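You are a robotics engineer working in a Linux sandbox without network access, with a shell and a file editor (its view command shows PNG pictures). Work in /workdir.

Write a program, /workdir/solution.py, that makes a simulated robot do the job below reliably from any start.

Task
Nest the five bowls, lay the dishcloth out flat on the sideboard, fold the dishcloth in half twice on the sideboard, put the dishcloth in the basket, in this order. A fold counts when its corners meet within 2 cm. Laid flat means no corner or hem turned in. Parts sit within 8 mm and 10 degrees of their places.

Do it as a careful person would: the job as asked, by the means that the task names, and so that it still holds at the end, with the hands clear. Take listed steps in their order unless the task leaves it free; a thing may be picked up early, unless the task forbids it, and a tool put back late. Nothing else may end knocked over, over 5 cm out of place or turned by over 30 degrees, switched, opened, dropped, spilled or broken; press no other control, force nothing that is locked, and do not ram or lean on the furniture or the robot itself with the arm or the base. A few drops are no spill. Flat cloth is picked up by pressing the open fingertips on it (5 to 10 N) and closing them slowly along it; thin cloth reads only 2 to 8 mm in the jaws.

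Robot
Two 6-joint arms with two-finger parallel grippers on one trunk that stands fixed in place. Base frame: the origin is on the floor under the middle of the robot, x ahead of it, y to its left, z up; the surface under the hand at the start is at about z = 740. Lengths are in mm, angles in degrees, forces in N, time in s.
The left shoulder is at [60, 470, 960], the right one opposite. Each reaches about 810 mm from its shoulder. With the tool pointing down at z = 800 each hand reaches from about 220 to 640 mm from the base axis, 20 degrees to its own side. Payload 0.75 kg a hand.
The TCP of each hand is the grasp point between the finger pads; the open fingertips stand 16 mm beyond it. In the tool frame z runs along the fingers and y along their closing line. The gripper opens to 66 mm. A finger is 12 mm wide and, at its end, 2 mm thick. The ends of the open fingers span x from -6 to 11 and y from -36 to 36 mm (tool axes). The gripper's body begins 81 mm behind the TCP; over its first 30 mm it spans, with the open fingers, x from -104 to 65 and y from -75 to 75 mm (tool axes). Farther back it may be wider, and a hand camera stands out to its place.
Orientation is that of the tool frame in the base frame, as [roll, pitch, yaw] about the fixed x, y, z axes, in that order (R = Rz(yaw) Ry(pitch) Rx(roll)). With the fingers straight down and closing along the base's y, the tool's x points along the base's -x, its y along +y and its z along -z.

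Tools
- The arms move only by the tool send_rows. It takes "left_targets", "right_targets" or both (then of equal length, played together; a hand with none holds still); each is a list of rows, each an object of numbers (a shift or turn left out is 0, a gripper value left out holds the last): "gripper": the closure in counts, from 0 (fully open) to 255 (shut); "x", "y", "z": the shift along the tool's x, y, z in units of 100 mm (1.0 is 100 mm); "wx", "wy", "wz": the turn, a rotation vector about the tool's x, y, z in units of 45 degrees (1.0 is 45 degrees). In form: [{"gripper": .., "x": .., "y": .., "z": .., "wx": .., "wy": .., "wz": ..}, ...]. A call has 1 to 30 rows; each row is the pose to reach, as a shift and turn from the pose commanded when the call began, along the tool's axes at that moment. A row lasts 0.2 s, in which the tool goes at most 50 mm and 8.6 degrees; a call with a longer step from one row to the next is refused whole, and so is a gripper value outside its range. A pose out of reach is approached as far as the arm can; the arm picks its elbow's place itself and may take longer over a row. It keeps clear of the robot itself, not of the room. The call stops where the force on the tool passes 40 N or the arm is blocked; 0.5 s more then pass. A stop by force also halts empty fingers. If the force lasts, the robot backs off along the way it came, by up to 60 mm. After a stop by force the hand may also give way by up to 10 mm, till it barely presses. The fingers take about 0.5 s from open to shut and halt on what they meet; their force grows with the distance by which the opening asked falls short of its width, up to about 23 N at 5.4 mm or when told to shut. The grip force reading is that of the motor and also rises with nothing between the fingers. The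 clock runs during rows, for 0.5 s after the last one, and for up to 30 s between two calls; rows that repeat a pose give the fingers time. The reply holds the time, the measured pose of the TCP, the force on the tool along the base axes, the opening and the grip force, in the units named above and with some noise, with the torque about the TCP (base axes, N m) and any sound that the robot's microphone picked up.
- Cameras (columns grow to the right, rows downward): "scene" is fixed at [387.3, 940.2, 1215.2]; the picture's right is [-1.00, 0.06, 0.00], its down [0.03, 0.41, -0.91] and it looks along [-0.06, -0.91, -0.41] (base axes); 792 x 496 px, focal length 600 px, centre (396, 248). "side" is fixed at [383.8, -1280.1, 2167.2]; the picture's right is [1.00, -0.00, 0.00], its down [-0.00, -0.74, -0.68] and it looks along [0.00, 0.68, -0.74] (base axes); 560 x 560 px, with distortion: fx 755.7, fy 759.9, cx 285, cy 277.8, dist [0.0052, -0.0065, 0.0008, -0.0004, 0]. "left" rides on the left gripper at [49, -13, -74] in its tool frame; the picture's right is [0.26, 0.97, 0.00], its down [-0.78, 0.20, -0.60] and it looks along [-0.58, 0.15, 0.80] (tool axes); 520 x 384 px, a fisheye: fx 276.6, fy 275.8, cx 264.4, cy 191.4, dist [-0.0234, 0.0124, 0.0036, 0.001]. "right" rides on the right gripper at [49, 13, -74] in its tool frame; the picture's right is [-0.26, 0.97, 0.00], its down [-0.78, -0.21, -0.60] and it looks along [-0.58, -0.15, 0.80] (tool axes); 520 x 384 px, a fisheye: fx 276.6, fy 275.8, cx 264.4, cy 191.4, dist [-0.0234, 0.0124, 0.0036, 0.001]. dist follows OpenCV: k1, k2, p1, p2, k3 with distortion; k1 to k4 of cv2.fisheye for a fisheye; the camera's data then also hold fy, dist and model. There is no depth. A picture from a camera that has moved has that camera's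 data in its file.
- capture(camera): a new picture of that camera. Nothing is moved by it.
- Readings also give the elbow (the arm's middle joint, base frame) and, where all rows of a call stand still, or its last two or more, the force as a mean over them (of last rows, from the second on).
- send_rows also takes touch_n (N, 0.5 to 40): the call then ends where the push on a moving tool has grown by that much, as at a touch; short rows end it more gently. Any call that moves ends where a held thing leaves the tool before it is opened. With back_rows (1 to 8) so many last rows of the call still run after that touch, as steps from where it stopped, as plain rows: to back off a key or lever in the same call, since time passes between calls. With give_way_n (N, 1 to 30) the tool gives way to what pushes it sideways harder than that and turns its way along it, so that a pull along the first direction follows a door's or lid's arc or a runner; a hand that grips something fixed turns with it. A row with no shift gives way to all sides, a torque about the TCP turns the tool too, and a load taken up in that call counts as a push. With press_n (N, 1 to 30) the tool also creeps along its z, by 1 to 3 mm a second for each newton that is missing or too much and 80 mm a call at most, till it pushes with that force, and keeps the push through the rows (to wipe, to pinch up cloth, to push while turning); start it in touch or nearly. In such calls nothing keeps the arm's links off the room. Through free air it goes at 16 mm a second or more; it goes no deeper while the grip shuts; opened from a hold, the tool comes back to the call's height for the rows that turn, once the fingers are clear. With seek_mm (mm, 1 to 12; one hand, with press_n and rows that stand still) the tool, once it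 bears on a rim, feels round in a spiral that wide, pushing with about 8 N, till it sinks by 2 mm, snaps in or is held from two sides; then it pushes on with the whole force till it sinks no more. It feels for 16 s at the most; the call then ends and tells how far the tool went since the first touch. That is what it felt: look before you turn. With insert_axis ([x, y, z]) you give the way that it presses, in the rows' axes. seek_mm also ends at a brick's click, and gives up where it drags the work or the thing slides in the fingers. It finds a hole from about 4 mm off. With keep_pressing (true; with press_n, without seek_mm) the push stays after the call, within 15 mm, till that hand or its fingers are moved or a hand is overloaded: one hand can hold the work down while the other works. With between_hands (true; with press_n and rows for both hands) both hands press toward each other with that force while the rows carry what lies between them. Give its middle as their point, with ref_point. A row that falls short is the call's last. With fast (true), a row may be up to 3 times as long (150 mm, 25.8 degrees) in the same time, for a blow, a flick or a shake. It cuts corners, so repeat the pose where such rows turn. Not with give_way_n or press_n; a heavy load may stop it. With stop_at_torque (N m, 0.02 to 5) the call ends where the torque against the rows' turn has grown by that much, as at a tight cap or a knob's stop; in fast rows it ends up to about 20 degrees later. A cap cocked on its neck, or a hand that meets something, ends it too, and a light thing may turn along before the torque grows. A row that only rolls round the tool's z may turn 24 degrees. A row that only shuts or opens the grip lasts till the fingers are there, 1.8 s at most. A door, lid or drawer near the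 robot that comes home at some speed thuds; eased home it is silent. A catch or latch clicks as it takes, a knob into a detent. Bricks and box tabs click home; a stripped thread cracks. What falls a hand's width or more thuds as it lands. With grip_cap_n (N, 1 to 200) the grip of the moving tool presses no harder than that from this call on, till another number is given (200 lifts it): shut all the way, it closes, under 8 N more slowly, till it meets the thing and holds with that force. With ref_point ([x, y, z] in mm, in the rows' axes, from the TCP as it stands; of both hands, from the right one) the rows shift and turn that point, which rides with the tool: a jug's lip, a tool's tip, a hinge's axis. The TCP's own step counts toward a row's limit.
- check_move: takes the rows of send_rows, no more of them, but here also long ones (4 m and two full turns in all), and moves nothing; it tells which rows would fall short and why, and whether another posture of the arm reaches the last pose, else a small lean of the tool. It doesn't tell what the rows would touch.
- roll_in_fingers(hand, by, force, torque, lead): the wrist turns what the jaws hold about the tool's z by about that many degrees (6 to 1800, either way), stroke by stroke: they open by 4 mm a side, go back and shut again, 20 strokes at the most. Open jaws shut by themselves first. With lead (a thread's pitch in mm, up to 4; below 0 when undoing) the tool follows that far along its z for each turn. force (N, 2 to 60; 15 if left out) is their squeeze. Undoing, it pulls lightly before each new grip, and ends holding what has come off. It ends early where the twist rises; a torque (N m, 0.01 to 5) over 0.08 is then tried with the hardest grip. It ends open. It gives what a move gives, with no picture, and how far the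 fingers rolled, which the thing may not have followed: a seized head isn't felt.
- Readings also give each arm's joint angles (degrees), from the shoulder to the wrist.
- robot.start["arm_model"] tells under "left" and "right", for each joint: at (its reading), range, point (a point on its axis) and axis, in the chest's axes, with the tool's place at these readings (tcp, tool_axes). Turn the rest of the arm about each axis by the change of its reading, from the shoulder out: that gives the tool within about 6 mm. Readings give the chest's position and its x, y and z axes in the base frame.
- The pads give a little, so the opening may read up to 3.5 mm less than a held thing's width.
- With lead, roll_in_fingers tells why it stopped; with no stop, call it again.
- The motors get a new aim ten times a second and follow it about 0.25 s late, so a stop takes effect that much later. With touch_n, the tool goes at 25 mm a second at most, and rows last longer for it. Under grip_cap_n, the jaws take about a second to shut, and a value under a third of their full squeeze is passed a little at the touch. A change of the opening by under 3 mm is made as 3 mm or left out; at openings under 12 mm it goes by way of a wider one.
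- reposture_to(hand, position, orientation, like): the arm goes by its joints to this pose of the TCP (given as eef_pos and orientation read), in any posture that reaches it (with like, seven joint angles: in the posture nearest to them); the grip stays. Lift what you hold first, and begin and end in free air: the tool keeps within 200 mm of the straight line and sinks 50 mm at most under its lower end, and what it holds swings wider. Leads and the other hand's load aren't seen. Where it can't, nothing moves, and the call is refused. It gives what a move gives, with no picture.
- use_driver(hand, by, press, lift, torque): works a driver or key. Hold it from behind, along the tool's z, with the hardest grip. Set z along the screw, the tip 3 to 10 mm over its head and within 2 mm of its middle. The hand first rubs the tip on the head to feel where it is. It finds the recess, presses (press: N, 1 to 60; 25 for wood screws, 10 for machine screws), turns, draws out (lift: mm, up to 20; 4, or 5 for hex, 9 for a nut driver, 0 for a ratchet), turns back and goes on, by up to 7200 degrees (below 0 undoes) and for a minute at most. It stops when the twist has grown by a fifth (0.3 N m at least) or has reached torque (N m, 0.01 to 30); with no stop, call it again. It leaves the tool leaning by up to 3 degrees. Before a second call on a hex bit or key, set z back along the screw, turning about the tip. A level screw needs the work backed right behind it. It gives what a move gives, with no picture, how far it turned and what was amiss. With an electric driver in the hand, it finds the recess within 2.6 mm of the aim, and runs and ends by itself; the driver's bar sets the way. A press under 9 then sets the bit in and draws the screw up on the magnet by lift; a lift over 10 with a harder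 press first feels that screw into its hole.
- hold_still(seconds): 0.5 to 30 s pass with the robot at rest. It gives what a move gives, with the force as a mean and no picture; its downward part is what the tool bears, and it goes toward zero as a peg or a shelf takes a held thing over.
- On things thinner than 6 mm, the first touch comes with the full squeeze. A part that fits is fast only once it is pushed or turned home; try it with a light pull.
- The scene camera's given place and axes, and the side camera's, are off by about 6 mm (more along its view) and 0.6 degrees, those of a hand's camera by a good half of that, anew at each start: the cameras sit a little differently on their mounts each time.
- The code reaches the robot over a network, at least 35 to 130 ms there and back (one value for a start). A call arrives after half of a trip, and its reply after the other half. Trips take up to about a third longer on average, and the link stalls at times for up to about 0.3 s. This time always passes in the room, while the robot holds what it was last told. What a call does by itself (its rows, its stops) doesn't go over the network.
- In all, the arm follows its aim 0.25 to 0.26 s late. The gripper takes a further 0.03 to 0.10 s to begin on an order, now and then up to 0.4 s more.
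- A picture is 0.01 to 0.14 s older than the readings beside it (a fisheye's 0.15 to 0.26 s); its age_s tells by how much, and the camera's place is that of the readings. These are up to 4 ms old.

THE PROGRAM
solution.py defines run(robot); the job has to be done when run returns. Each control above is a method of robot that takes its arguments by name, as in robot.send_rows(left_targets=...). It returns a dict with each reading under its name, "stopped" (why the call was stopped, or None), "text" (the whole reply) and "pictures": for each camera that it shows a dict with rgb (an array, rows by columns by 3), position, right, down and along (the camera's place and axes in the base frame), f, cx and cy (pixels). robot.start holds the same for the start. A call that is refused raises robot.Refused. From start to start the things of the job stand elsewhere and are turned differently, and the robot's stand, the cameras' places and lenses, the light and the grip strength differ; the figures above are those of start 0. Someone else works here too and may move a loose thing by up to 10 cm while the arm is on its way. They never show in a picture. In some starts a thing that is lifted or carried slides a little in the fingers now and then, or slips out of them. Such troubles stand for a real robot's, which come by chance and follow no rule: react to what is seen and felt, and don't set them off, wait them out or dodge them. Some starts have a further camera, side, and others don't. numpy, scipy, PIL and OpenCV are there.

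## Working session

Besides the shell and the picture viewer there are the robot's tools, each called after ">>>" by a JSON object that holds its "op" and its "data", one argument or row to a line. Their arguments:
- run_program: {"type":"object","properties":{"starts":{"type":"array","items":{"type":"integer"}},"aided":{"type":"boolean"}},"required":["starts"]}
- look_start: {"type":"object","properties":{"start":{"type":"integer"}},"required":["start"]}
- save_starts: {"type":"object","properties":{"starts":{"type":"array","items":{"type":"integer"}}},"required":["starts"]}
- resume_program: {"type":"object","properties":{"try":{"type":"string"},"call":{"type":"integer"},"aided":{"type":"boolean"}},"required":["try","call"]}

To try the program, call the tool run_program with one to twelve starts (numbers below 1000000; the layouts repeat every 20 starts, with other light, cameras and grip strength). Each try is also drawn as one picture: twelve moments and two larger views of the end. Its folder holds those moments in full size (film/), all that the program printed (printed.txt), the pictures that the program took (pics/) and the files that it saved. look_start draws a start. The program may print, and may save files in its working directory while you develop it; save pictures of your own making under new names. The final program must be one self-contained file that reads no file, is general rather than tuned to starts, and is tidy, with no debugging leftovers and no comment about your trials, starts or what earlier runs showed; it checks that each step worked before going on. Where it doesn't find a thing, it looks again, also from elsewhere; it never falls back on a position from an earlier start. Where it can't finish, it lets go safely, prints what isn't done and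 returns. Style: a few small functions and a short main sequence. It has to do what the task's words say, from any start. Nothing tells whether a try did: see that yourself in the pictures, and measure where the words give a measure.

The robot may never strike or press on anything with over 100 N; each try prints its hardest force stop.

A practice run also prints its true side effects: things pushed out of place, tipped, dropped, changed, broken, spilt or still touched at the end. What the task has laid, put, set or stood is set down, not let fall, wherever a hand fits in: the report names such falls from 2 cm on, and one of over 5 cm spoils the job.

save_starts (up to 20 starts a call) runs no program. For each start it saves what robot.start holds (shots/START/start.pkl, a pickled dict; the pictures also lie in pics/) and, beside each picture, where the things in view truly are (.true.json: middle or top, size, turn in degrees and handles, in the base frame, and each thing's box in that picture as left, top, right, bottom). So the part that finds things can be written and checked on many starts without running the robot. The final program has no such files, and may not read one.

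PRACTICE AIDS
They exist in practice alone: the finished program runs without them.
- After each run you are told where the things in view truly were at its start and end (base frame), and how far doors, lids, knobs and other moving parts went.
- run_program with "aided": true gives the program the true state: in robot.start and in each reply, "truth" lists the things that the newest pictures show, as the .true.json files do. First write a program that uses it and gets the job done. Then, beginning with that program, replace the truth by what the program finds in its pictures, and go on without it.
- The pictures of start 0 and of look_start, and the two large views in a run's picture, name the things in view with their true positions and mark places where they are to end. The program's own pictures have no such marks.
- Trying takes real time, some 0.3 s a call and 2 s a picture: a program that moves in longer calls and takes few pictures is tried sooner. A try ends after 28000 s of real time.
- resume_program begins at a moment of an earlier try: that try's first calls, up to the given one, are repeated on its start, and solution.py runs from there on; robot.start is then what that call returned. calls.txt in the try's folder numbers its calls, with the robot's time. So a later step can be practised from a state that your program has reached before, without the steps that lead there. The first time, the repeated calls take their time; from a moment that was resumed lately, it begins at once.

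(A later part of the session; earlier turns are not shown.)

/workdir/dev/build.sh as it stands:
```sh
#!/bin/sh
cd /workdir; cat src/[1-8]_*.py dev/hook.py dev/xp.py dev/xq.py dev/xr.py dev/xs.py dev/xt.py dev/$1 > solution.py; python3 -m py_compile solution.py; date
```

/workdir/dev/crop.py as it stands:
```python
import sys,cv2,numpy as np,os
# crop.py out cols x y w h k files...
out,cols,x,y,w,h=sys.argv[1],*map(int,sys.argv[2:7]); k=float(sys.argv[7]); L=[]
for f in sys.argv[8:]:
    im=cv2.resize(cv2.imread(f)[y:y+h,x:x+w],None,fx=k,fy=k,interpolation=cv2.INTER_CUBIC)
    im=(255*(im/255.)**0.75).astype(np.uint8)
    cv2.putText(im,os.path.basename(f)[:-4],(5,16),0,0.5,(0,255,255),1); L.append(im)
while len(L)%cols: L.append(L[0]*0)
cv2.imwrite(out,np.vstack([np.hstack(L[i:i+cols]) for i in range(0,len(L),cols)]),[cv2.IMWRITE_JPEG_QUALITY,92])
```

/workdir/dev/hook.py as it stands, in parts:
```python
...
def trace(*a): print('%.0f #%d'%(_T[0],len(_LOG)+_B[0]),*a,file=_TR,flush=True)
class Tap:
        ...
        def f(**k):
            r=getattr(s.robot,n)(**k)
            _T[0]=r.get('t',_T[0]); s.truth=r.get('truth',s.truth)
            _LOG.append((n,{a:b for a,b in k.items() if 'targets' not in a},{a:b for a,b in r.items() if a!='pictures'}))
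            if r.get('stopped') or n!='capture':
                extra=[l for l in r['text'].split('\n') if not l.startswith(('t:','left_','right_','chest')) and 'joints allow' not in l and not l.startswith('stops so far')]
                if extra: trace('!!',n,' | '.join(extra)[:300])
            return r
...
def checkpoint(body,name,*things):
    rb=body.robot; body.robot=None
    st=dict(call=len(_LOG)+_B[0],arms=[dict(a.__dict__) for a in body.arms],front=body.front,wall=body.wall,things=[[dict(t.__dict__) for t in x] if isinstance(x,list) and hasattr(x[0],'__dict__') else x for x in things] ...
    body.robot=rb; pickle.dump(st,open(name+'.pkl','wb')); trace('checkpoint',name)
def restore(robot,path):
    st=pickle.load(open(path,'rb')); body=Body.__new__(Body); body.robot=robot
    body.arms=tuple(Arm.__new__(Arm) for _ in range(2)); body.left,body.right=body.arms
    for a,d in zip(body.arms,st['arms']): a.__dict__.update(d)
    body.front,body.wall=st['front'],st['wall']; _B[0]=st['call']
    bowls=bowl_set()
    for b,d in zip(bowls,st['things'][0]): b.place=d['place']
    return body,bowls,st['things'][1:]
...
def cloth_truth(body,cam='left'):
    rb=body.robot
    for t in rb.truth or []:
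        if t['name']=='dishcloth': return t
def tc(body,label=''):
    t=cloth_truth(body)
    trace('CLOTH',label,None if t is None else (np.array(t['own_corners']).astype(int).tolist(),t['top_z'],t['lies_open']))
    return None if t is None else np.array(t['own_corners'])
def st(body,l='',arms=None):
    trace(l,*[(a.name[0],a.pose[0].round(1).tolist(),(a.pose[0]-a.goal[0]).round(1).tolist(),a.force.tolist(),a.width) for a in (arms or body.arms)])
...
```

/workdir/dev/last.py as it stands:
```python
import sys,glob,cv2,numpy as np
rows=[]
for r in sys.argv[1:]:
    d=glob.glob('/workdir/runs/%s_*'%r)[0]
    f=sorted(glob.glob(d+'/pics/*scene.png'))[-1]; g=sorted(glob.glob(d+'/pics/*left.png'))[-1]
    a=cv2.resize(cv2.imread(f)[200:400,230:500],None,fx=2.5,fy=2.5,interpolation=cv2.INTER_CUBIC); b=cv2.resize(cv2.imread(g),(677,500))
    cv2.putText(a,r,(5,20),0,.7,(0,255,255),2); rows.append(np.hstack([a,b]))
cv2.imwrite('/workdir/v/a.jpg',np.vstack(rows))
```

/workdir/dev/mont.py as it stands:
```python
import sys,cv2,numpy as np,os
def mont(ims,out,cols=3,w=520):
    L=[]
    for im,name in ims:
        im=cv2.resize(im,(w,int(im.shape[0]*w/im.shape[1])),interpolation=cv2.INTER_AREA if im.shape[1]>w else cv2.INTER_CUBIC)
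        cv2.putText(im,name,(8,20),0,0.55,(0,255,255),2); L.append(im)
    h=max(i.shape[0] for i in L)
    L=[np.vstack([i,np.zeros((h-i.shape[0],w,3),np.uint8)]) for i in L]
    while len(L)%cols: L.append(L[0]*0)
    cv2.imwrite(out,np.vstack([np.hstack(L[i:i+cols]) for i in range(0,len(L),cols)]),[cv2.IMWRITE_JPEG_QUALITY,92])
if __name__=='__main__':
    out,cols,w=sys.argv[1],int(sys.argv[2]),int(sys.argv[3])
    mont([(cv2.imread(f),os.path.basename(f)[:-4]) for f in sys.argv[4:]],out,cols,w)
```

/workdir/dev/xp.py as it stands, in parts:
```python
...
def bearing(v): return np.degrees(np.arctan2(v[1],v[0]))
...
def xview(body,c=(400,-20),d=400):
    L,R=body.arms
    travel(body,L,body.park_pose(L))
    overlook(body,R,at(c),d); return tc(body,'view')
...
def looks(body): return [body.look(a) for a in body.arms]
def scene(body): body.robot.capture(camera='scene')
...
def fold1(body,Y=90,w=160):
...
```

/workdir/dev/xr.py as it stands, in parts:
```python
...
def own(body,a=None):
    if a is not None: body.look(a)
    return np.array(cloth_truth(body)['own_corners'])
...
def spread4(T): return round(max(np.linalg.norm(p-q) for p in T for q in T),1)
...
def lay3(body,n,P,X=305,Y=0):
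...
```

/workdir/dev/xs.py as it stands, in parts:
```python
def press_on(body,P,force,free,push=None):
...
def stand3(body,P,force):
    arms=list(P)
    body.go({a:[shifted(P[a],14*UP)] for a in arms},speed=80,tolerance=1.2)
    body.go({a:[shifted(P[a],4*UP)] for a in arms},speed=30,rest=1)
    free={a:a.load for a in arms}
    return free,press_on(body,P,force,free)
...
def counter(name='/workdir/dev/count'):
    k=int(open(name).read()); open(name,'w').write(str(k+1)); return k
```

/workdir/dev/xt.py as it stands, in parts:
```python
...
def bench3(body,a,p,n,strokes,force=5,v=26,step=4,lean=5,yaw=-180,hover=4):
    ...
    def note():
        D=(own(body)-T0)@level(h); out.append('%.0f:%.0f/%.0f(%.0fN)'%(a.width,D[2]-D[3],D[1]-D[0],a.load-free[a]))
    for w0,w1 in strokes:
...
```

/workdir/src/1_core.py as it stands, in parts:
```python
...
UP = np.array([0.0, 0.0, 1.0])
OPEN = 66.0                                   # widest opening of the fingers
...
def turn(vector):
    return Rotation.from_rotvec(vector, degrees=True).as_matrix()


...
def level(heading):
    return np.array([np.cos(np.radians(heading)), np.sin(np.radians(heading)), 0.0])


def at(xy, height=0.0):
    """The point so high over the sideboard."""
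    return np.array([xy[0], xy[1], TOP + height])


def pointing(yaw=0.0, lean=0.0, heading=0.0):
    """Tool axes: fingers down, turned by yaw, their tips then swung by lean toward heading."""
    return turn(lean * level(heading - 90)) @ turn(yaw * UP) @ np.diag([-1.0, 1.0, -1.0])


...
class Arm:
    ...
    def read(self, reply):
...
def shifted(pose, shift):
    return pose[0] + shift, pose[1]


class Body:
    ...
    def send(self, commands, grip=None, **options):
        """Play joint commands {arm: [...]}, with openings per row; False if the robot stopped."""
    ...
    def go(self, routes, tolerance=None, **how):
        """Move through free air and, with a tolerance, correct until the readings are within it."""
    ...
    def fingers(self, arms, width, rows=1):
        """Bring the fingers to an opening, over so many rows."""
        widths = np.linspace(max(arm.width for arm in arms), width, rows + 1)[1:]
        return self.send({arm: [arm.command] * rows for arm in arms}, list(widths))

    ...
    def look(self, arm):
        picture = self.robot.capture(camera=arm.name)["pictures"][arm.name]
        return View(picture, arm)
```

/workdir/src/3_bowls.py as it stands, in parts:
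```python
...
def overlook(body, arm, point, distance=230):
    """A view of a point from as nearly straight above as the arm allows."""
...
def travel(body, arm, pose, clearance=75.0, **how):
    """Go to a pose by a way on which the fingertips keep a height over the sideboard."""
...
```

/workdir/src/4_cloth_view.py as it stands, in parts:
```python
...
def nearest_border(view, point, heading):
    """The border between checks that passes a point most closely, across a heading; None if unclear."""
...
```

View /workdir/v/a.jpg

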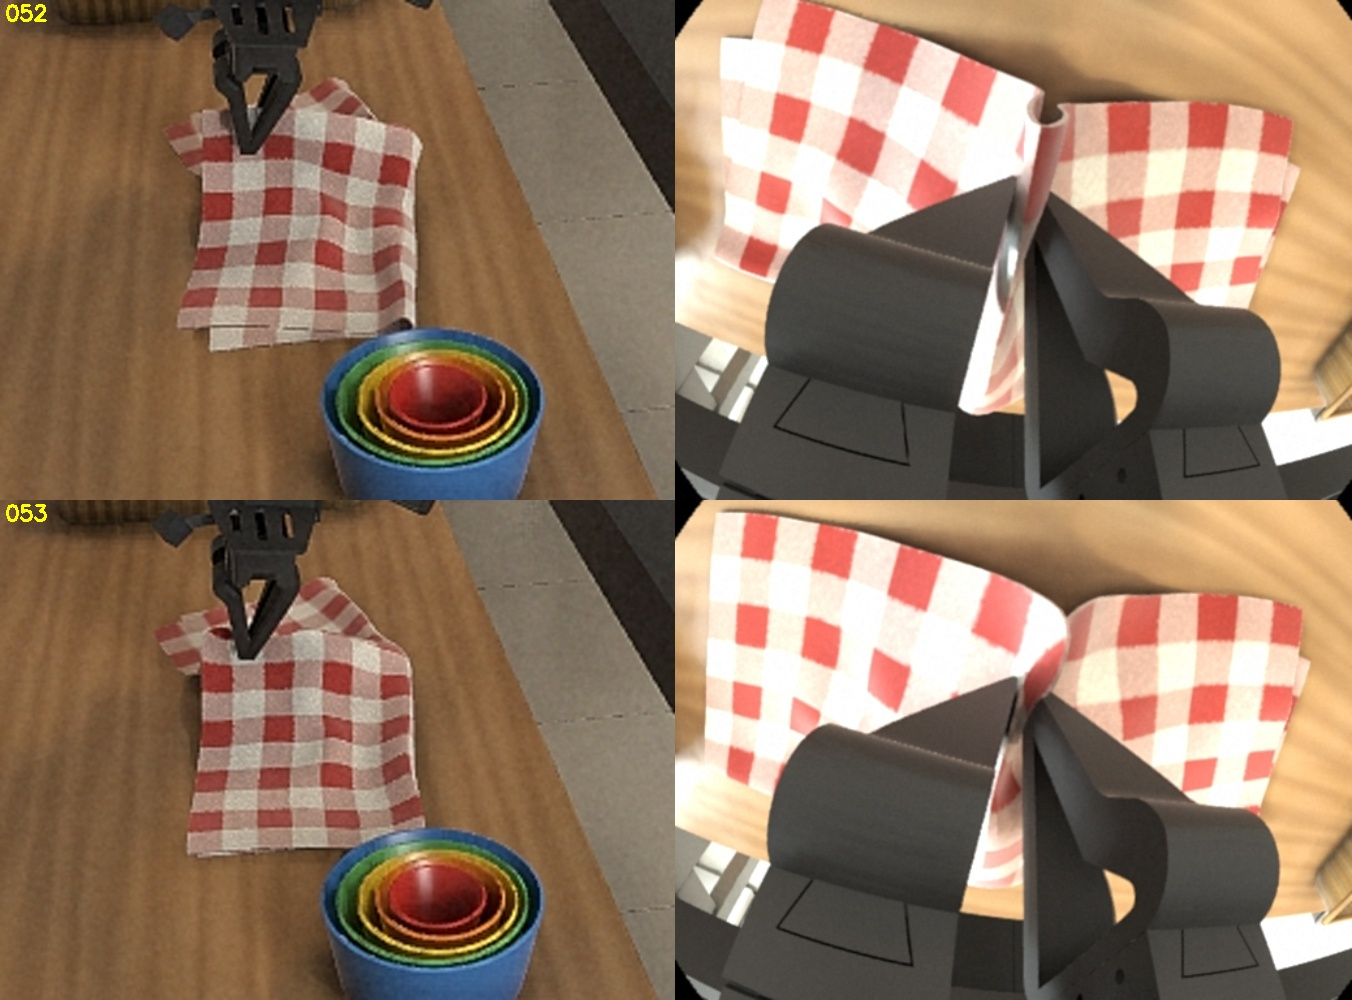

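```bash
cd /workdir
python3 - <<'E'
s=open('dev/xt.py').read()
s=s.replace("out.append('%.0f:%.0f/%.0f(%.0fN)'%(a.width,D[2]-D[3],D[1]-D[0],a.load-free[a]))","out.append('%.0f:%.0f,%.0f/%.0f,%.0f(%.0fN)'%(a.width,-D[3],D[2],-D[0],D[1],a.load-free[a]))")
open('dev/xt.py','w').write(s)
E
cat > dev/m28.py <<'E'
SETS=[dict(strokes=[(66,34),(None,0)],step=8,hover=5),dict(strokes=[(66,26),(None,0)],step=8,hover=8)]
def main(robot):
    body,BOWLS,(p,n)=restore(robot,'/workdir/runs/047_start18/hover.pkl')
    bench3(body,body.left,p,n,**SETS[counter()])
E
echo 0 > dev/count; sh dev/build.sh m28.py
```

```text
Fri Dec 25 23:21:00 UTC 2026
```

>>> {"op": "resume_program", "data": {
  "try": "047_start18",
  "call": 237,
  "aided": true
}}

```text
start 18: the program ran to its end; ended at 370 s after 19 calls; force stops 0; side effects: dish cloth is still touched; picture: runs/054_start18/film.png
truly, at the start (base frame, mm): blue prep bowl middle [361.0, 168.0, 765.0], turned -100.0 degrees; green prep bowl middle [542.0, 362.0, 763.0], turned -95.0 degrees; yellow prep bowl middle [396.0, 384.0, 761.0], turned -90.0 degrees; orange prep bowl middle [585.0, 124.0, 759.0], turned -90.0 degrees; red prep bowl middle [557.0, 233.0, 757.0], turned -62.0 degrees; dishcloth middle [417.0, -27.0, 753.0], its own corners [[337.0, 77.0, 741.0], [332.0, -116.0, 741.0], [520.0, -131.0, 751.0], [513.0, 61.0, 741.0]], 40% lying open; sideboard top [448.0, -30.0, 740.0], turned 90.0 degrees; cloth basket top [440.0, -355.0, 744.0], turned -90.0 degrees; basket middle [440.0, -355.0, 762.0], turned -90.0 degrees
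truly, at the end (base frame, mm): blue prep bowl middle [361.0, 317.0, 765.0], turned -99.0 degrees; green prep bowl middle [361.0, 319.0, 767.0], turned -89.0 degrees; yellow prep bowl middle [359.0, 320.0, 769.0], turned -88.0 degrees; orange prep bowl middle [357.0, 318.0, 771.0], turned -164.0 degrees; red prep bowl middle [358.0, 317.0, 773.0], turned -56.0 degrees; dishcloth middle [402.0, 53.0, 752.0], its own corners [[475.0, 203.0, 741.0], [471.0, -92.0, 741.0], [484.0, -85.0, 743.0], [482.0, 200.0, 742.0]], 46% lying open; sideboard top [448.0, -30.0, 740.0], turned 90.0 degrees; cloth basket top [440.0, -357.0, 744.0], turned -90.0 degrees; basket middle [440.0, -357.0, 762.0], turned -90.0 degrees
```

>>> {"op": "resume_program", "data": {
  "try": "047_start18",
  "call": 237,
  "aided": true
}}

```text
start 18: the program ran to its end; ended at 370 s after 19 calls; force stops 0; side effects: dish cloth is still touched; picture: runs/055_start18/film.png
truly, at the start (base frame, mm): blue prep bowl middle [361.0, 168.0, 765.0], turned -100.0 degrees; green prep bowl middle [542.0, 362.0, 763.0], turned -95.0 degrees; yellow prep bowl middle [396.0, 384.0, 761.0], turned -90.0 degrees; orange prep bowl middle [585.0, 124.0, 759.0], turned -90.0 degrees; red prep bowl middle [557.0, 233.0, 757.0], turned -62.0 degrees; dishcloth middle [417.0, -27.0, 753.0], its own corners [[337.0, 77.0, 741.0], [332.0, -116.0, 741.0], [520.0, -131.0, 751.0], [513.0, 61.0, 741.0]], 40% lying open; sideboard top [448.0, -30.0, 740.0], turned 90.0 degrees; cloth basket top [440.0, -355.0, 744.0], turned -90.0 degrees; basket middle [440.0, -355.0, 762.0], turned -90.0 degrees
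truly, at the end (base frame, mm): blue prep bowl middle [361.0, 317.0, 765.0], turned -99.0 degrees; green prep bowl middle [361.0, 319.0, 767.0], turned -89.0 degrees; yellow prep bowl middle [359.0, 320.0, 769.0], turned -88.0 degrees; orange prep bowl middle [357.0, 318.0, 771.0], turned -164.0 degrees; red prep bowl middle [358.0, 317.0, 773.0], turned -56.0 degrees; dishcloth middle [403.0, 43.0, 754.0], its own corners [[476.0, 182.0, 741.0], [459.0, -109.0, 741.0], [494.0, -84.0, 741.0], [483.0, 177.0, 742.0]], 46% lying open; sideboard top [448.0, -30.0, 740.0], turned 90.0 degrees; cloth basket top [440.0, -357.0, 744.0], turned -90.0 degrees; basket middle [440.0, -357.0, 762.0], turned -90.0 degrees
```

```bash
cd /workdir; cat runs/05[45]_start18/trace.txt | cut -c1-620; rm -f v/a.jpg; python3 dev/last.py 054 055
```

```text
0 #237 BENCH F 5 v 26 [(66, 34), (None, 0)] step 8 lean 5
356 #244 press 1 [([1.1, -0.6, 0.4], np.float64(6.7), np.float64(4.2), np.float64(0.17))]
370 #256 | 56:5,5/5,3(9N) 50:12,9/13,9(6N) 42:18,14/19,13(9N) 32:22,21/23,18(6N) H2.6 27:20,25/21,22(-0N) 17:18,29/19,25(-2N) 4:18,32/19,29(-2N) UP 3.7: 72/64 [-25.  39.  42. -30.]
0 #237 BENCH F 5 v 26 [(66, 26), (None, 0)] step 8 lean 5
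356 #244 press 0 [([0.9, 0.6, 0.4], np.float64(5.4), 3.0, np.float64(0.08))]
370 #256 | 56:6,3/6,3(5N) 50:12,8/12,8(6N) 43:15,12/16,11(6N) 33:20,16/20,15(6N) 26:26,23/27,22(8N) H3.0 19:27,22/26,21(0N) 5:39,30/33,18(4N) UP 4.8: 96/68 [-46.  21.  43. -53.]
```

View /workdir/v/a.jpg

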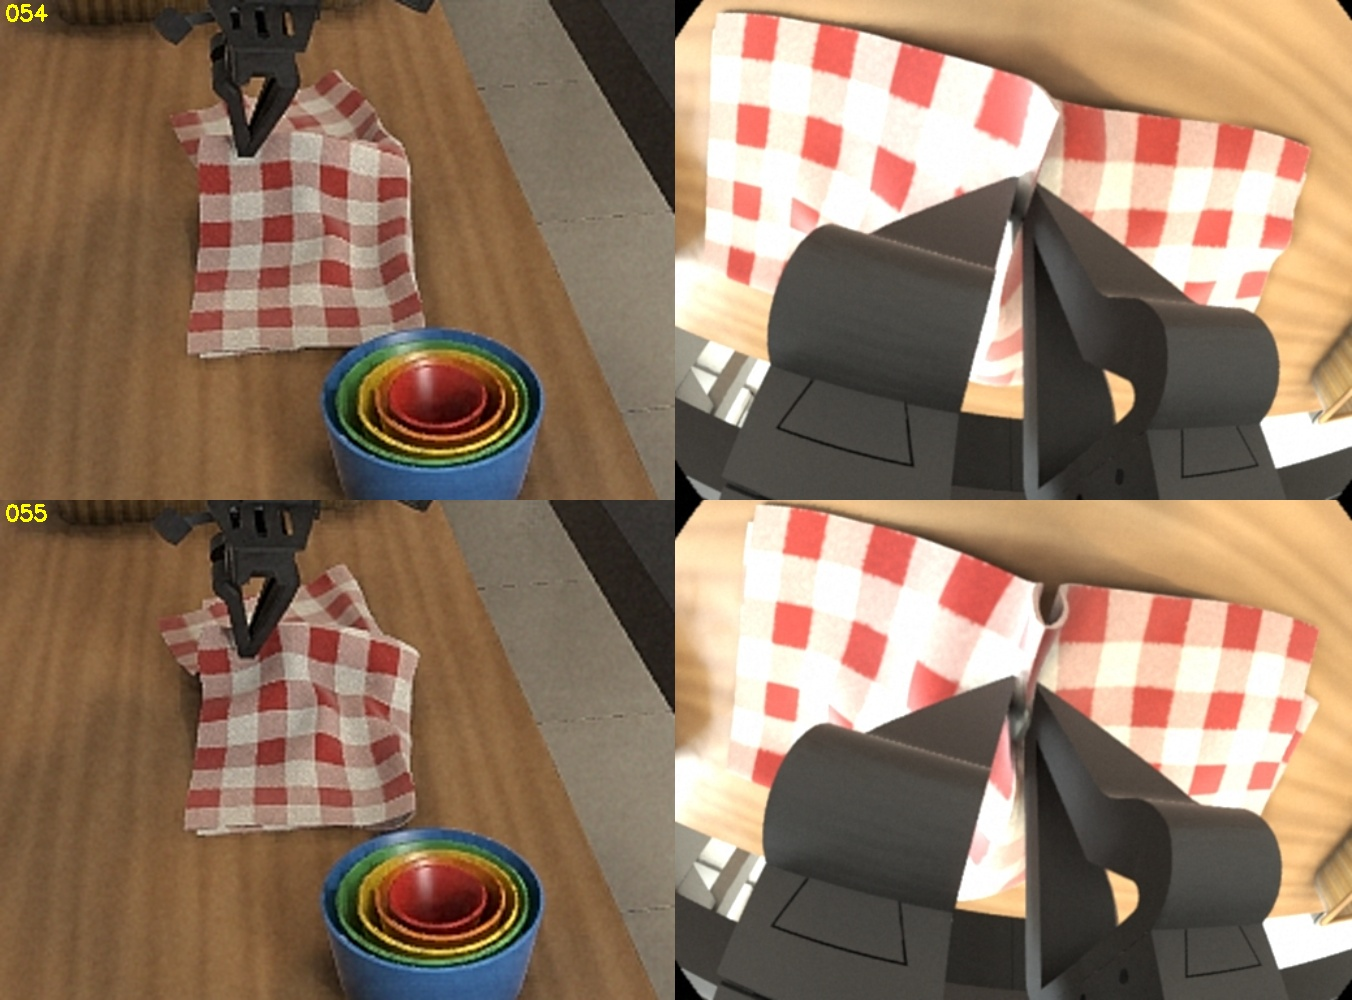

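```bash
cd /workdir
cat >> dev/xt.py <<'E'
def gather(body,P,force=5,width=66,stop=35,step=8,hover=5):
    arms=list(P); free,push=stand3(body,P,force); T0=own(body)
    def note(l):
        D=own(body)-T0; trace(l,[a.width for a in arms],D[:,:2].round().tolist(),[round(a.load-free[a],1) for a in arms])
    for k in range(3):
        w=max(a.width for a in arms); ws=list(np.linspace(w,stop,max(1,int(round((w-stop)/step)))+1)[1:])
        ok=body.send({a:[a.command]*len(ws) for a in arms},ws); note('closed')
        if ok or max(a.width for a in arms)<stop+4: break
        press_on(body,P,force,free)
    body.go({a:[shifted(P[a],hover*UP)] for a in arms},speed=30,rest=2); st(body,'hover',arms)
    for k in range(3):
        ws=list(np.arange(max(a.width for a in arms)-step,11,-step))+[0,0]
        if body.send({a:[a.command]*len(ws) for a in arms},ws): break
    note('shut')
def take_middle3(body,force=5):
    L,R=arms=body.arms
    T=own(body,R); C=np.array(cloth_truth(body)['corners']); C=C[np.argsort(C[:,0])[:2]]
    n=bearing((T[0]+T[3]-T[1]-T[2]))-90; m=T.mean(0); crease=m-level(n)*((m-C.mean(0))@level(n)); trace('strip',n,m,crease)
    P={L:(at(m-level(n)*21,5),pointing(n,-5,n)),R:(at(crease+level(n)*20,5+5.5*np.sin(np.radians(32))),pointing(n,32,n))}
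    travel(body,R,shifted(P[R],np.array([0,-120,50.])),clearance=60,width=OPEN)
    travel(body,L,shifted(P[L],35*UP),clearance=60,width=OPEN,rest=2); view=body.look(L)
    for a in arms:
        p=at(P[a][0]+level(n)*(10 if a is R else 0),4); q=nearest_border(view,p,n+90); trace('border',None if q is None else (q-p).round(1))
        if q is not None: P[a]=shifted(P[a],q-p)
    body.go({R:[shifted(P[R],25*UP)]},speed=80); looks(body)
    gather(body,P,force); looks(body); scene(body)
    return n,P
E
cat > dev/m29.py <<'E'
def main(robot):
    body,BOWLS,_=restore(robot,'/workdir/runs/044_start18/fold1.pkl')
    n,P=take_middle3(body)
    checkpoint(body,'taken',BOWLS,n,P[body.left],P[body.right])
    lay3(body,n,P)
    xview(body,(390,0),260); trace(cloth_truth(body)['corners'])
    checkpoint(body,'fold2',BOWLS)
E
sh dev/build.sh m29.py
```

```text
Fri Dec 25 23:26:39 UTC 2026
```

>>> {"op": "resume_program", "data": {
  "try": "044_start18",
  "call": 229,
  "aided": true
}}

```text
start 18: the program ran to its end; ended at 393 s after 45 calls; force stops 0; side effects: none; picture: runs/056_start18/film.png
truly, at the start (base frame, mm): blue prep bowl middle [361.0, 168.0, 765.0], turned -100.0 degrees; green prep bowl middle [542.0, 362.0, 763.0], turned -95.0 degrees; yellow prep bowl middle [396.0, 384.0, 761.0], turned -90.0 degrees; orange prep bowl middle [585.0, 124.0, 759.0], turned -90.0 degrees; red prep bowl middle [557.0, 233.0, 757.0], turned -62.0 degrees; dishcloth middle [417.0, -27.0, 753.0], its own corners [[337.0, 77.0, 741.0], [332.0, -116.0, 741.0], [520.0, -131.0, 751.0], [513.0, 61.0, 741.0]], 40% lying open; sideboard top [448.0, -30.0, 740.0], turned 90.0 degrees; cloth basket top [440.0, -355.0, 744.0], turned -90.0 degrees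; basket middle [440.0, -355.0, 762.0], turned -90.0 degrees
truly, at the end (base frame, mm): blue prep bowl middle [361.0, 317.0, 765.0], turned -99.0 degrees; green prep bowl middle [361.0, 319.0, 767.0], turned -89.0 degrees; yellow prep bowl middle [359.0, 320.0, 769.0], turned -88.0 degrees; orange prep bowl middle [357.0, 318.0, 771.0], turned -164.0 degrees; red prep bowl middle [358.0, 317.0, 773.0], turned -56.0 degrees; dishcloth middle [360.0, -4.0, 749.0], its own corners [[457.0, 40.0, 741.0], [457.0, 36.0, 743.0], [449.0, 19.0, 745.0], [433.0, 55.0, 741.0]], 25% lying open; sideboard top [448.0, -30.0, 740.0], turned 90.0 degrees; cloth basket top [440.0, -357.0, 744.0], turned -90.0 degrees; basket middle [440.0, -357.0, 762.0], turned -90.0 degrees
```

```bash
cd /workdir; cat runs/056_start18/trace.txt | cut -c1-320; rm -f v/a.jpg; python3 dev/crop.py v/b.jpg 4 230 130 320 270 1.6 runs/056_start18/pics/*scene.png; python3 dev/mont.py v/a.jpg 4 500 $(ls runs/056_start18/pics/*[te].png | grep -v scene | tail -12)
```

```text
0 #230 strip -1.6000247151477254 [450.  51. 742.] [320.62887482  54.61371858 742.        ]
341 #233 border [0.1 3.8 0. ]
341 #233 border None
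355 #246 press 2 [([0.4, -1.6, -0.2], np.float64(9.5), np.float64(5.7), np.float64(0.23)), ([-0.5, 0.5, -2.0], np.float64(7.9), 3.0, np.float64(-0.09))]
357 #247 closed [35.3, 34.9] [[-2.0, -15.0], [-4.0, 15.0], [1.0, 15.0], [-2.0, -17.0]] [np.float64(4.6), np.float64(2.9)]
358 #248 hover ('l', [429.6, 53.1, 752.7], [0.5, -2.2, 2.7], [10.1, -10.1, -3.1], 35.4) ('r', [338.1, 52.9, 746.4], [-2.5, -1.1, -6.5], [3.1, 7.3, -4.9], 35.0)
361 #249 shut [3.7, 3.8] [[-21.0, -20.0], [6.0, 29.0], [20.0, 37.0], [-21.0, -22.0]] [np.float64(7.6), np.float64(2.2)]
361 #252 checkpoint taken
361 #252 w 45.25135815084639
365 #253 CLOTH lifted ([[432, 61, 761], [433, 54, 766], [421, 48, 786], [454, 69, 773]], 951.0, 0.09)
365 #253 [[22.0, 8.0, 12.0], [-12.0, -6.0, 20.0]]
371 #255 CLOTH hang ([[523, 46, 765], [522, 37, 767], [524, 21, 779], [515, 48, 772]], 950.0, 0.1)
371 #255  ('l', [509.8, 43.4, 933.7], [-0.2, -3.9, 7.7], [-11.4, 6.4, -2.7], 3.4) ('r', [508.4, -45.9, 923.5], [-1.6, 1.4, -2.5], [-11.6, -6.2, -1.2], 3.7)
374 #259 CLOTH base ([[504, 46, 741], [507, 38, 741], [502, 20, 745], [483, 52, 741]], 910.0, 0.1)
376 #261 CLOTH mid ([[504, 44, 741], [506, 37, 742], [498, 19, 744], [464, 59, 741]], 848.0, 0.17)
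379 #262 CLOTH low ([[457, 40, 741], [457, 36, 743], [448, 19, 745], [433, 55, 741]], 781.0, 0.23)
379 #262 39.2
379 #262  ('l', [308.4, 40.3, 763.6], [3.4, -7.0, 9.6], [1.1, -2.3, 2.3], 3.4) ('r', [305.0, -45.6, 756.8], [0.0, 1.7, 2.8], [-1.5, -0.9, 5.1], 4.0)
384 #271 CLOTH released ([[457, 40, 741], [457, 36, 743], [449, 19, 745], [433, 55, 741]], 782.0, 0.25)
384 #271 39.6
393 #274 CLOTH view ([[457, 40, 741], [457, 36, 743], [449, 19, 745], [433, 55, 741]], 782.0, 0.25)
393 #274 [[286.0, -72.0, 755.0], [421.0, -85.0, 741.0], [457.0, 40.0, 741.0], [282.0, 73.0, 762.0]]
393 #274 checkpoint fold2
```

View /workdir/v/b.jpg

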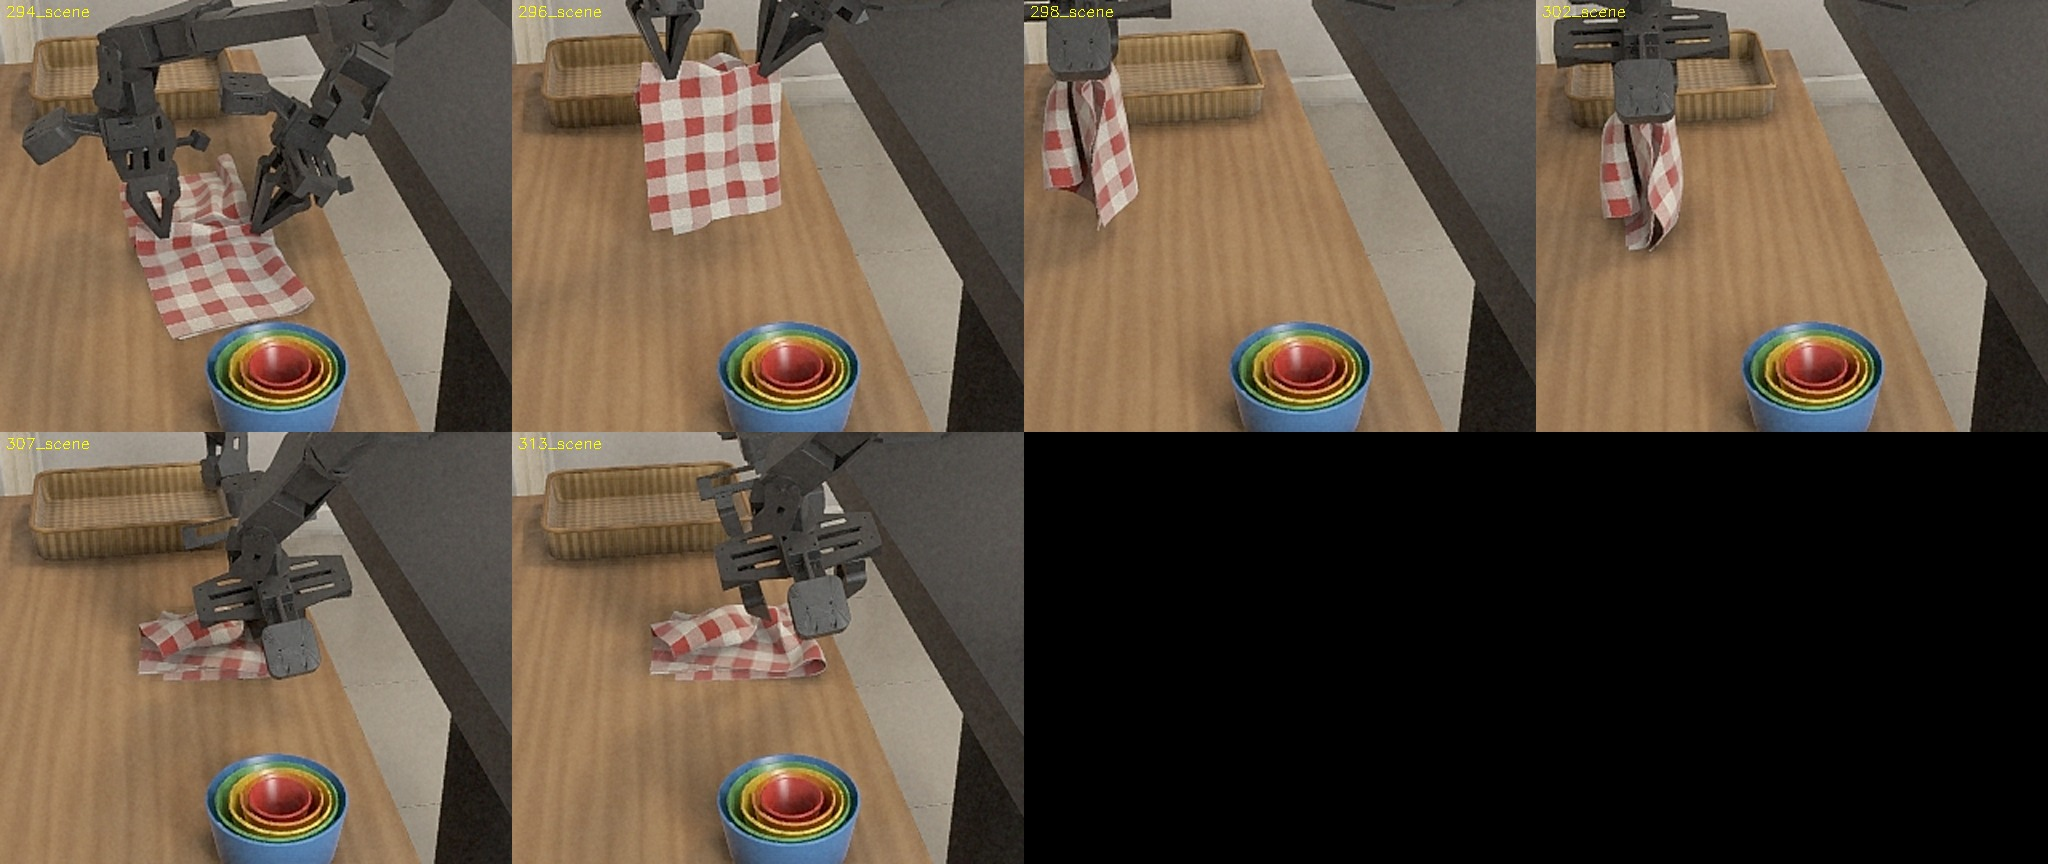

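View /workdir/v/a.jpg

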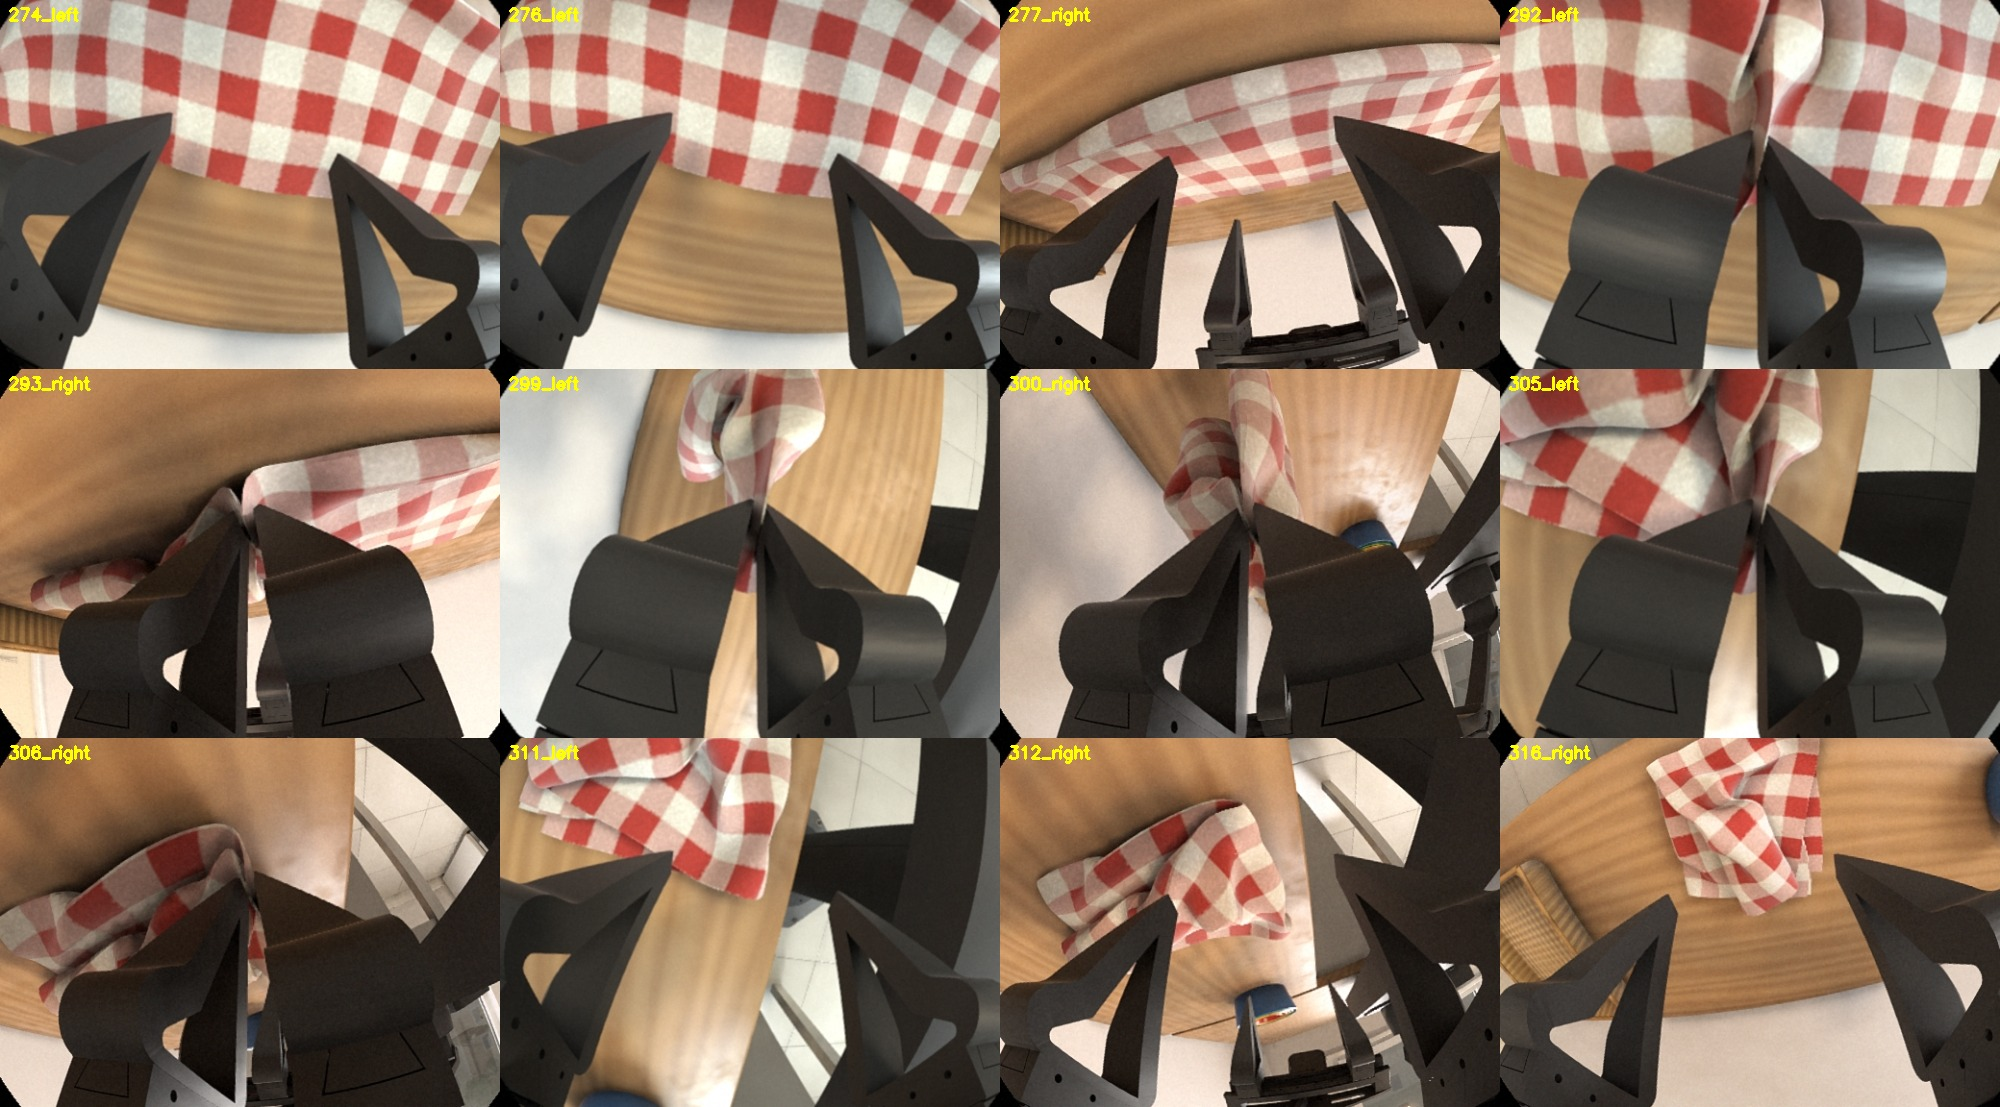

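```bash
cd /workdir
cat >> dev/xt.py <<'E'
def one_hand(body,a,p,n,v,yaw=-180,lean=5,stop=35):
    ax=pointing(n+yaw,lean,n); off=level(n)*5.5*np.sign(lean)+UP*5.5*abs(np.sin(np.radians(lean)))
    P=(p-level(n)*v+off,ax)
    body.go({a:[shifted(P,35*UP)]},width=OPEN,rest=2); c=p-level(n)*v; q=nearest_border(body.look(a),c,n+90); trace('border',(q-c).round(1)); P=shifted(P,q-c)
    gather(body,{a:P},stop=stop); body.look(a); scene(body)
    def way(y,h,roll=0): return at((P[0][0],y),h),turn([roll,0,0])@ax
    y0=P[0][1]
    body.go({a:[way(y0,100)]},speed=70,rest=1); tc(body,'half'); scene(body)
    body.go({a:[way(y0,190)]},speed=70,rest=1); tc(body,'up')
    Y=140
    body.go({a:[way(Y-205,186,-10)]},speed=70,rest=6); trace(spread4(tc(body,'hang'))); scene(body); body.look(a)
    body.go({a:[way(Y-200,170,-10),way(Y-165,150,-10)]},speed=60,rest=2); tc(body,'base'); scene(body)
    body.go({a:[way(Y-85,85,-15)]},speed=60,rest=0); tc(body,'mid')
    body.go({a:[way(Y-20,30,-25),way(Y,16,-35)]},speed=60,rest=2); trace(spread4(tc(body,'low'))); body.look(a); scene(body)
    body.fingers([a],24)
    body.go({a:[shifted(a.goal,np.array([0,25,55]))]},speed=60,rest=2); body.fingers([a],OPEN)
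    trace(spread4(tc(body,'released'))); overlook(body,a,at((390,60)),240); scene(body); trace(cloth_truth(body)['corners'])
E
cat > dev/m30.py <<'E'
SETS=[dict(v=60),dict(v=40)]
def main(robot):
    body,BOWLS,(p,n)=restore(robot,'/workdir/runs/047_start18/hover.pkl')
    one_hand(body,body.left,p,n,**SETS[counter()])
    checkpoint(body,'fold2',BOWLS)
E
cat > dev/show.sh <<'E'
cd /workdir; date; d=$(ls -d runs/$1_*|head -1); cat $d/trace.txt | cut -c1-260; rm -f v/a.jpg v/b.jpg
python3 dev/crop.py v/b.jpg 4 200 130 320 270 1.3 $d/pics/*scene.png; python3 dev/mont.py v/c.jpg 4 416 $(ls $d/pics/*.png | grep -v scene | tail -${2:-4})
python3 -c "
import cv2,numpy as np
a,b=cv2.imread('v/b.jpg'),cv2.imread('v/c.jpg'); w=max(a.shape[1],b.shape[1])
cv2.imwrite('v/a.jpg',np.vstack([np.pad(i,((0,0),(0,w-i.shape[1]),(0,0))) for i in (a,b)]))"
E
echo 0 > dev/count; sh dev/build.sh m30.py
```

```text
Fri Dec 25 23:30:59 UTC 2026
```

>>> {"op": "resume_program", "data": {
  "try": "047_start18",
  "call": 237,
  "aided": true
}}

```text
start 18: the program ran to its end; ended at 371 s after 14 calls; force stops 0; side effects: dish cloth is still touched; picture: runs/057_start18/film.png
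truly, at the start (base frame, mm): blue prep bowl middle [361.0, 168.0, 765.0], turned -100.0 degrees; green prep bowl middle [542.0, 362.0, 763.0], turned -95.0 degrees; yellow prep bowl middle [396.0, 384.0, 761.0], turned -90.0 degrees; orange prep bowl middle [585.0, 124.0, 759.0], turned -90.0 degrees; red prep bowl middle [557.0, 233.0, 757.0], turned -62.0 degrees; dishcloth middle [417.0, -27.0, 753.0], its own corners [[337.0, 77.0, 741.0], [332.0, -116.0, 741.0], [520.0, -131.0, 751.0], [513.0, 61.0, 741.0]], 40% lying open; sideboard top [448.0, -30.0, 740.0], turned 90.0 degrees; cloth basket top [440.0, -355.0, 744.0], turned -90.0 degrees; basket middle [440.0, -355.0, 762.0], turned -90.0 degrees
truly, at the end (base frame, mm): blue prep bowl middle [361.0, 317.0, 765.0], turned -99.0 degrees; green prep bowl middle [361.0, 319.0, 767.0], turned -89.0 degrees; yellow prep bowl middle [359.0, 320.0, 769.0], turned -88.0 degrees; orange prep bowl middle [357.0, 318.0, 771.0], turned -164.0 degrees; red prep bowl middle [358.0, 317.0, 773.0], turned -56.0 degrees; dishcloth middle [387.0, 55.0, 850.0], its own corners [[439.0, 58.0, 755.0], [433.0, 54.0, 758.0], [456.0, 45.0, 770.0], [443.0, 63.0, 760.0]], 8% lying open; sideboard top [448.0, -30.0, 740.0], turned 90.0 degrees; cloth basket top [440.0, -357.0, 744.0], turned -90.0 degrees; basket middle [440.0, -357.0, 762.0], turned -90.0 degrees
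:] + trail[-1:] * rest, press)
                  ~~~~~~~~~~~~~~~~~~^^^^^^^^^^^^^^^^^^^^^^^^^^^^^^^^^^^^^^
  File "solution.py", line 171, in commands_along
    raise Unfinished(f"the {self.name} hand cannot reach {pose[0].round()}")
<run_path>.Unfinished: the left hand cannot reach [399. -52. 926.]
```

```bash
sh /workdir/dev/show.sh 057
```

```text
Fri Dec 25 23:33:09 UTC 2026
351 #239 border [-0.1 -4.3  0. ]
356 #243 press 0 [([-0.4, -0.6, -0.1], np.float64(8.3), 3.0, np.float64(-0.03))]
358 #244 closed [33.4] [[-1.0, -14.0], [2.0, 13.0], [3.0, 14.0], [-1.0, -15.0]] [np.float64(7.9)]
360 #245 hover ('l', [396.9, 52.2, 745.3], [-2.5, 0.6, -4.2], [2.9, -4.8, -2.8], 33.0)
366 #246 shut [6.1] [[1.0, -16.0], [2.0, 24.0], [4.0, 26.0], [0.0, -17.0]] [np.float64(1.8)]
369 #249 CLOTH half ([[455, 164, 741], [450, -52, 741], [463, -44, 743], [460, 163, 742]], 858.0, 0.32)
371 #251 CLOTH up ([[439, 57, 754], [432, 52, 758], [456, 47, 770], [442, 62, 760]], 942.0, 0.08)
371 #251  try: main(Tap(robot))
         ~~~~^^^^^^^^^^^^
  File "solution.py", line 1552, in main
    one_hand(body,body.left,p,n,**SETS[counter()])
    ~~~~~~~~^^^^^^^^^^^^^^^^^^^^^^^^^^^^^^^^^^^^^^
  File "solution.py", line 1542, in one_hand
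    body.go({a:[way(Y-205,186,-10)]},speed=70,rest=6); trace(spread4(tc(body,'hang'))); scene(body); body.look(a)
    ~~~~~~~^^^^^^^^^^^^^^^^^^^^^^^^^^^^^^^^^^^^^^^^^^
  File "solution.py", line 251, in go
    if not self.move(routes, **how):
           ~~~~~~~~~^^^^^^^^^^^^^^^
  File "solution.py", line 241, in move
    plans = {arm: arm.commands_along(trail[1:] + trail[-1:] * rest, press)
                  ~~~~~~~~~~~~~~~~~~^^^^^^^^^^^^^^^^^^^^^^^^^^^^^^^^^^^^^^
  File "solution.py", line 171, in commands_along
    raise Unfinished(f"the {self.name} hand cannot reach {pose[0].round()}")
<run_path>.Unfinished: the left hand cannot reach [399. -52. 926.]
```

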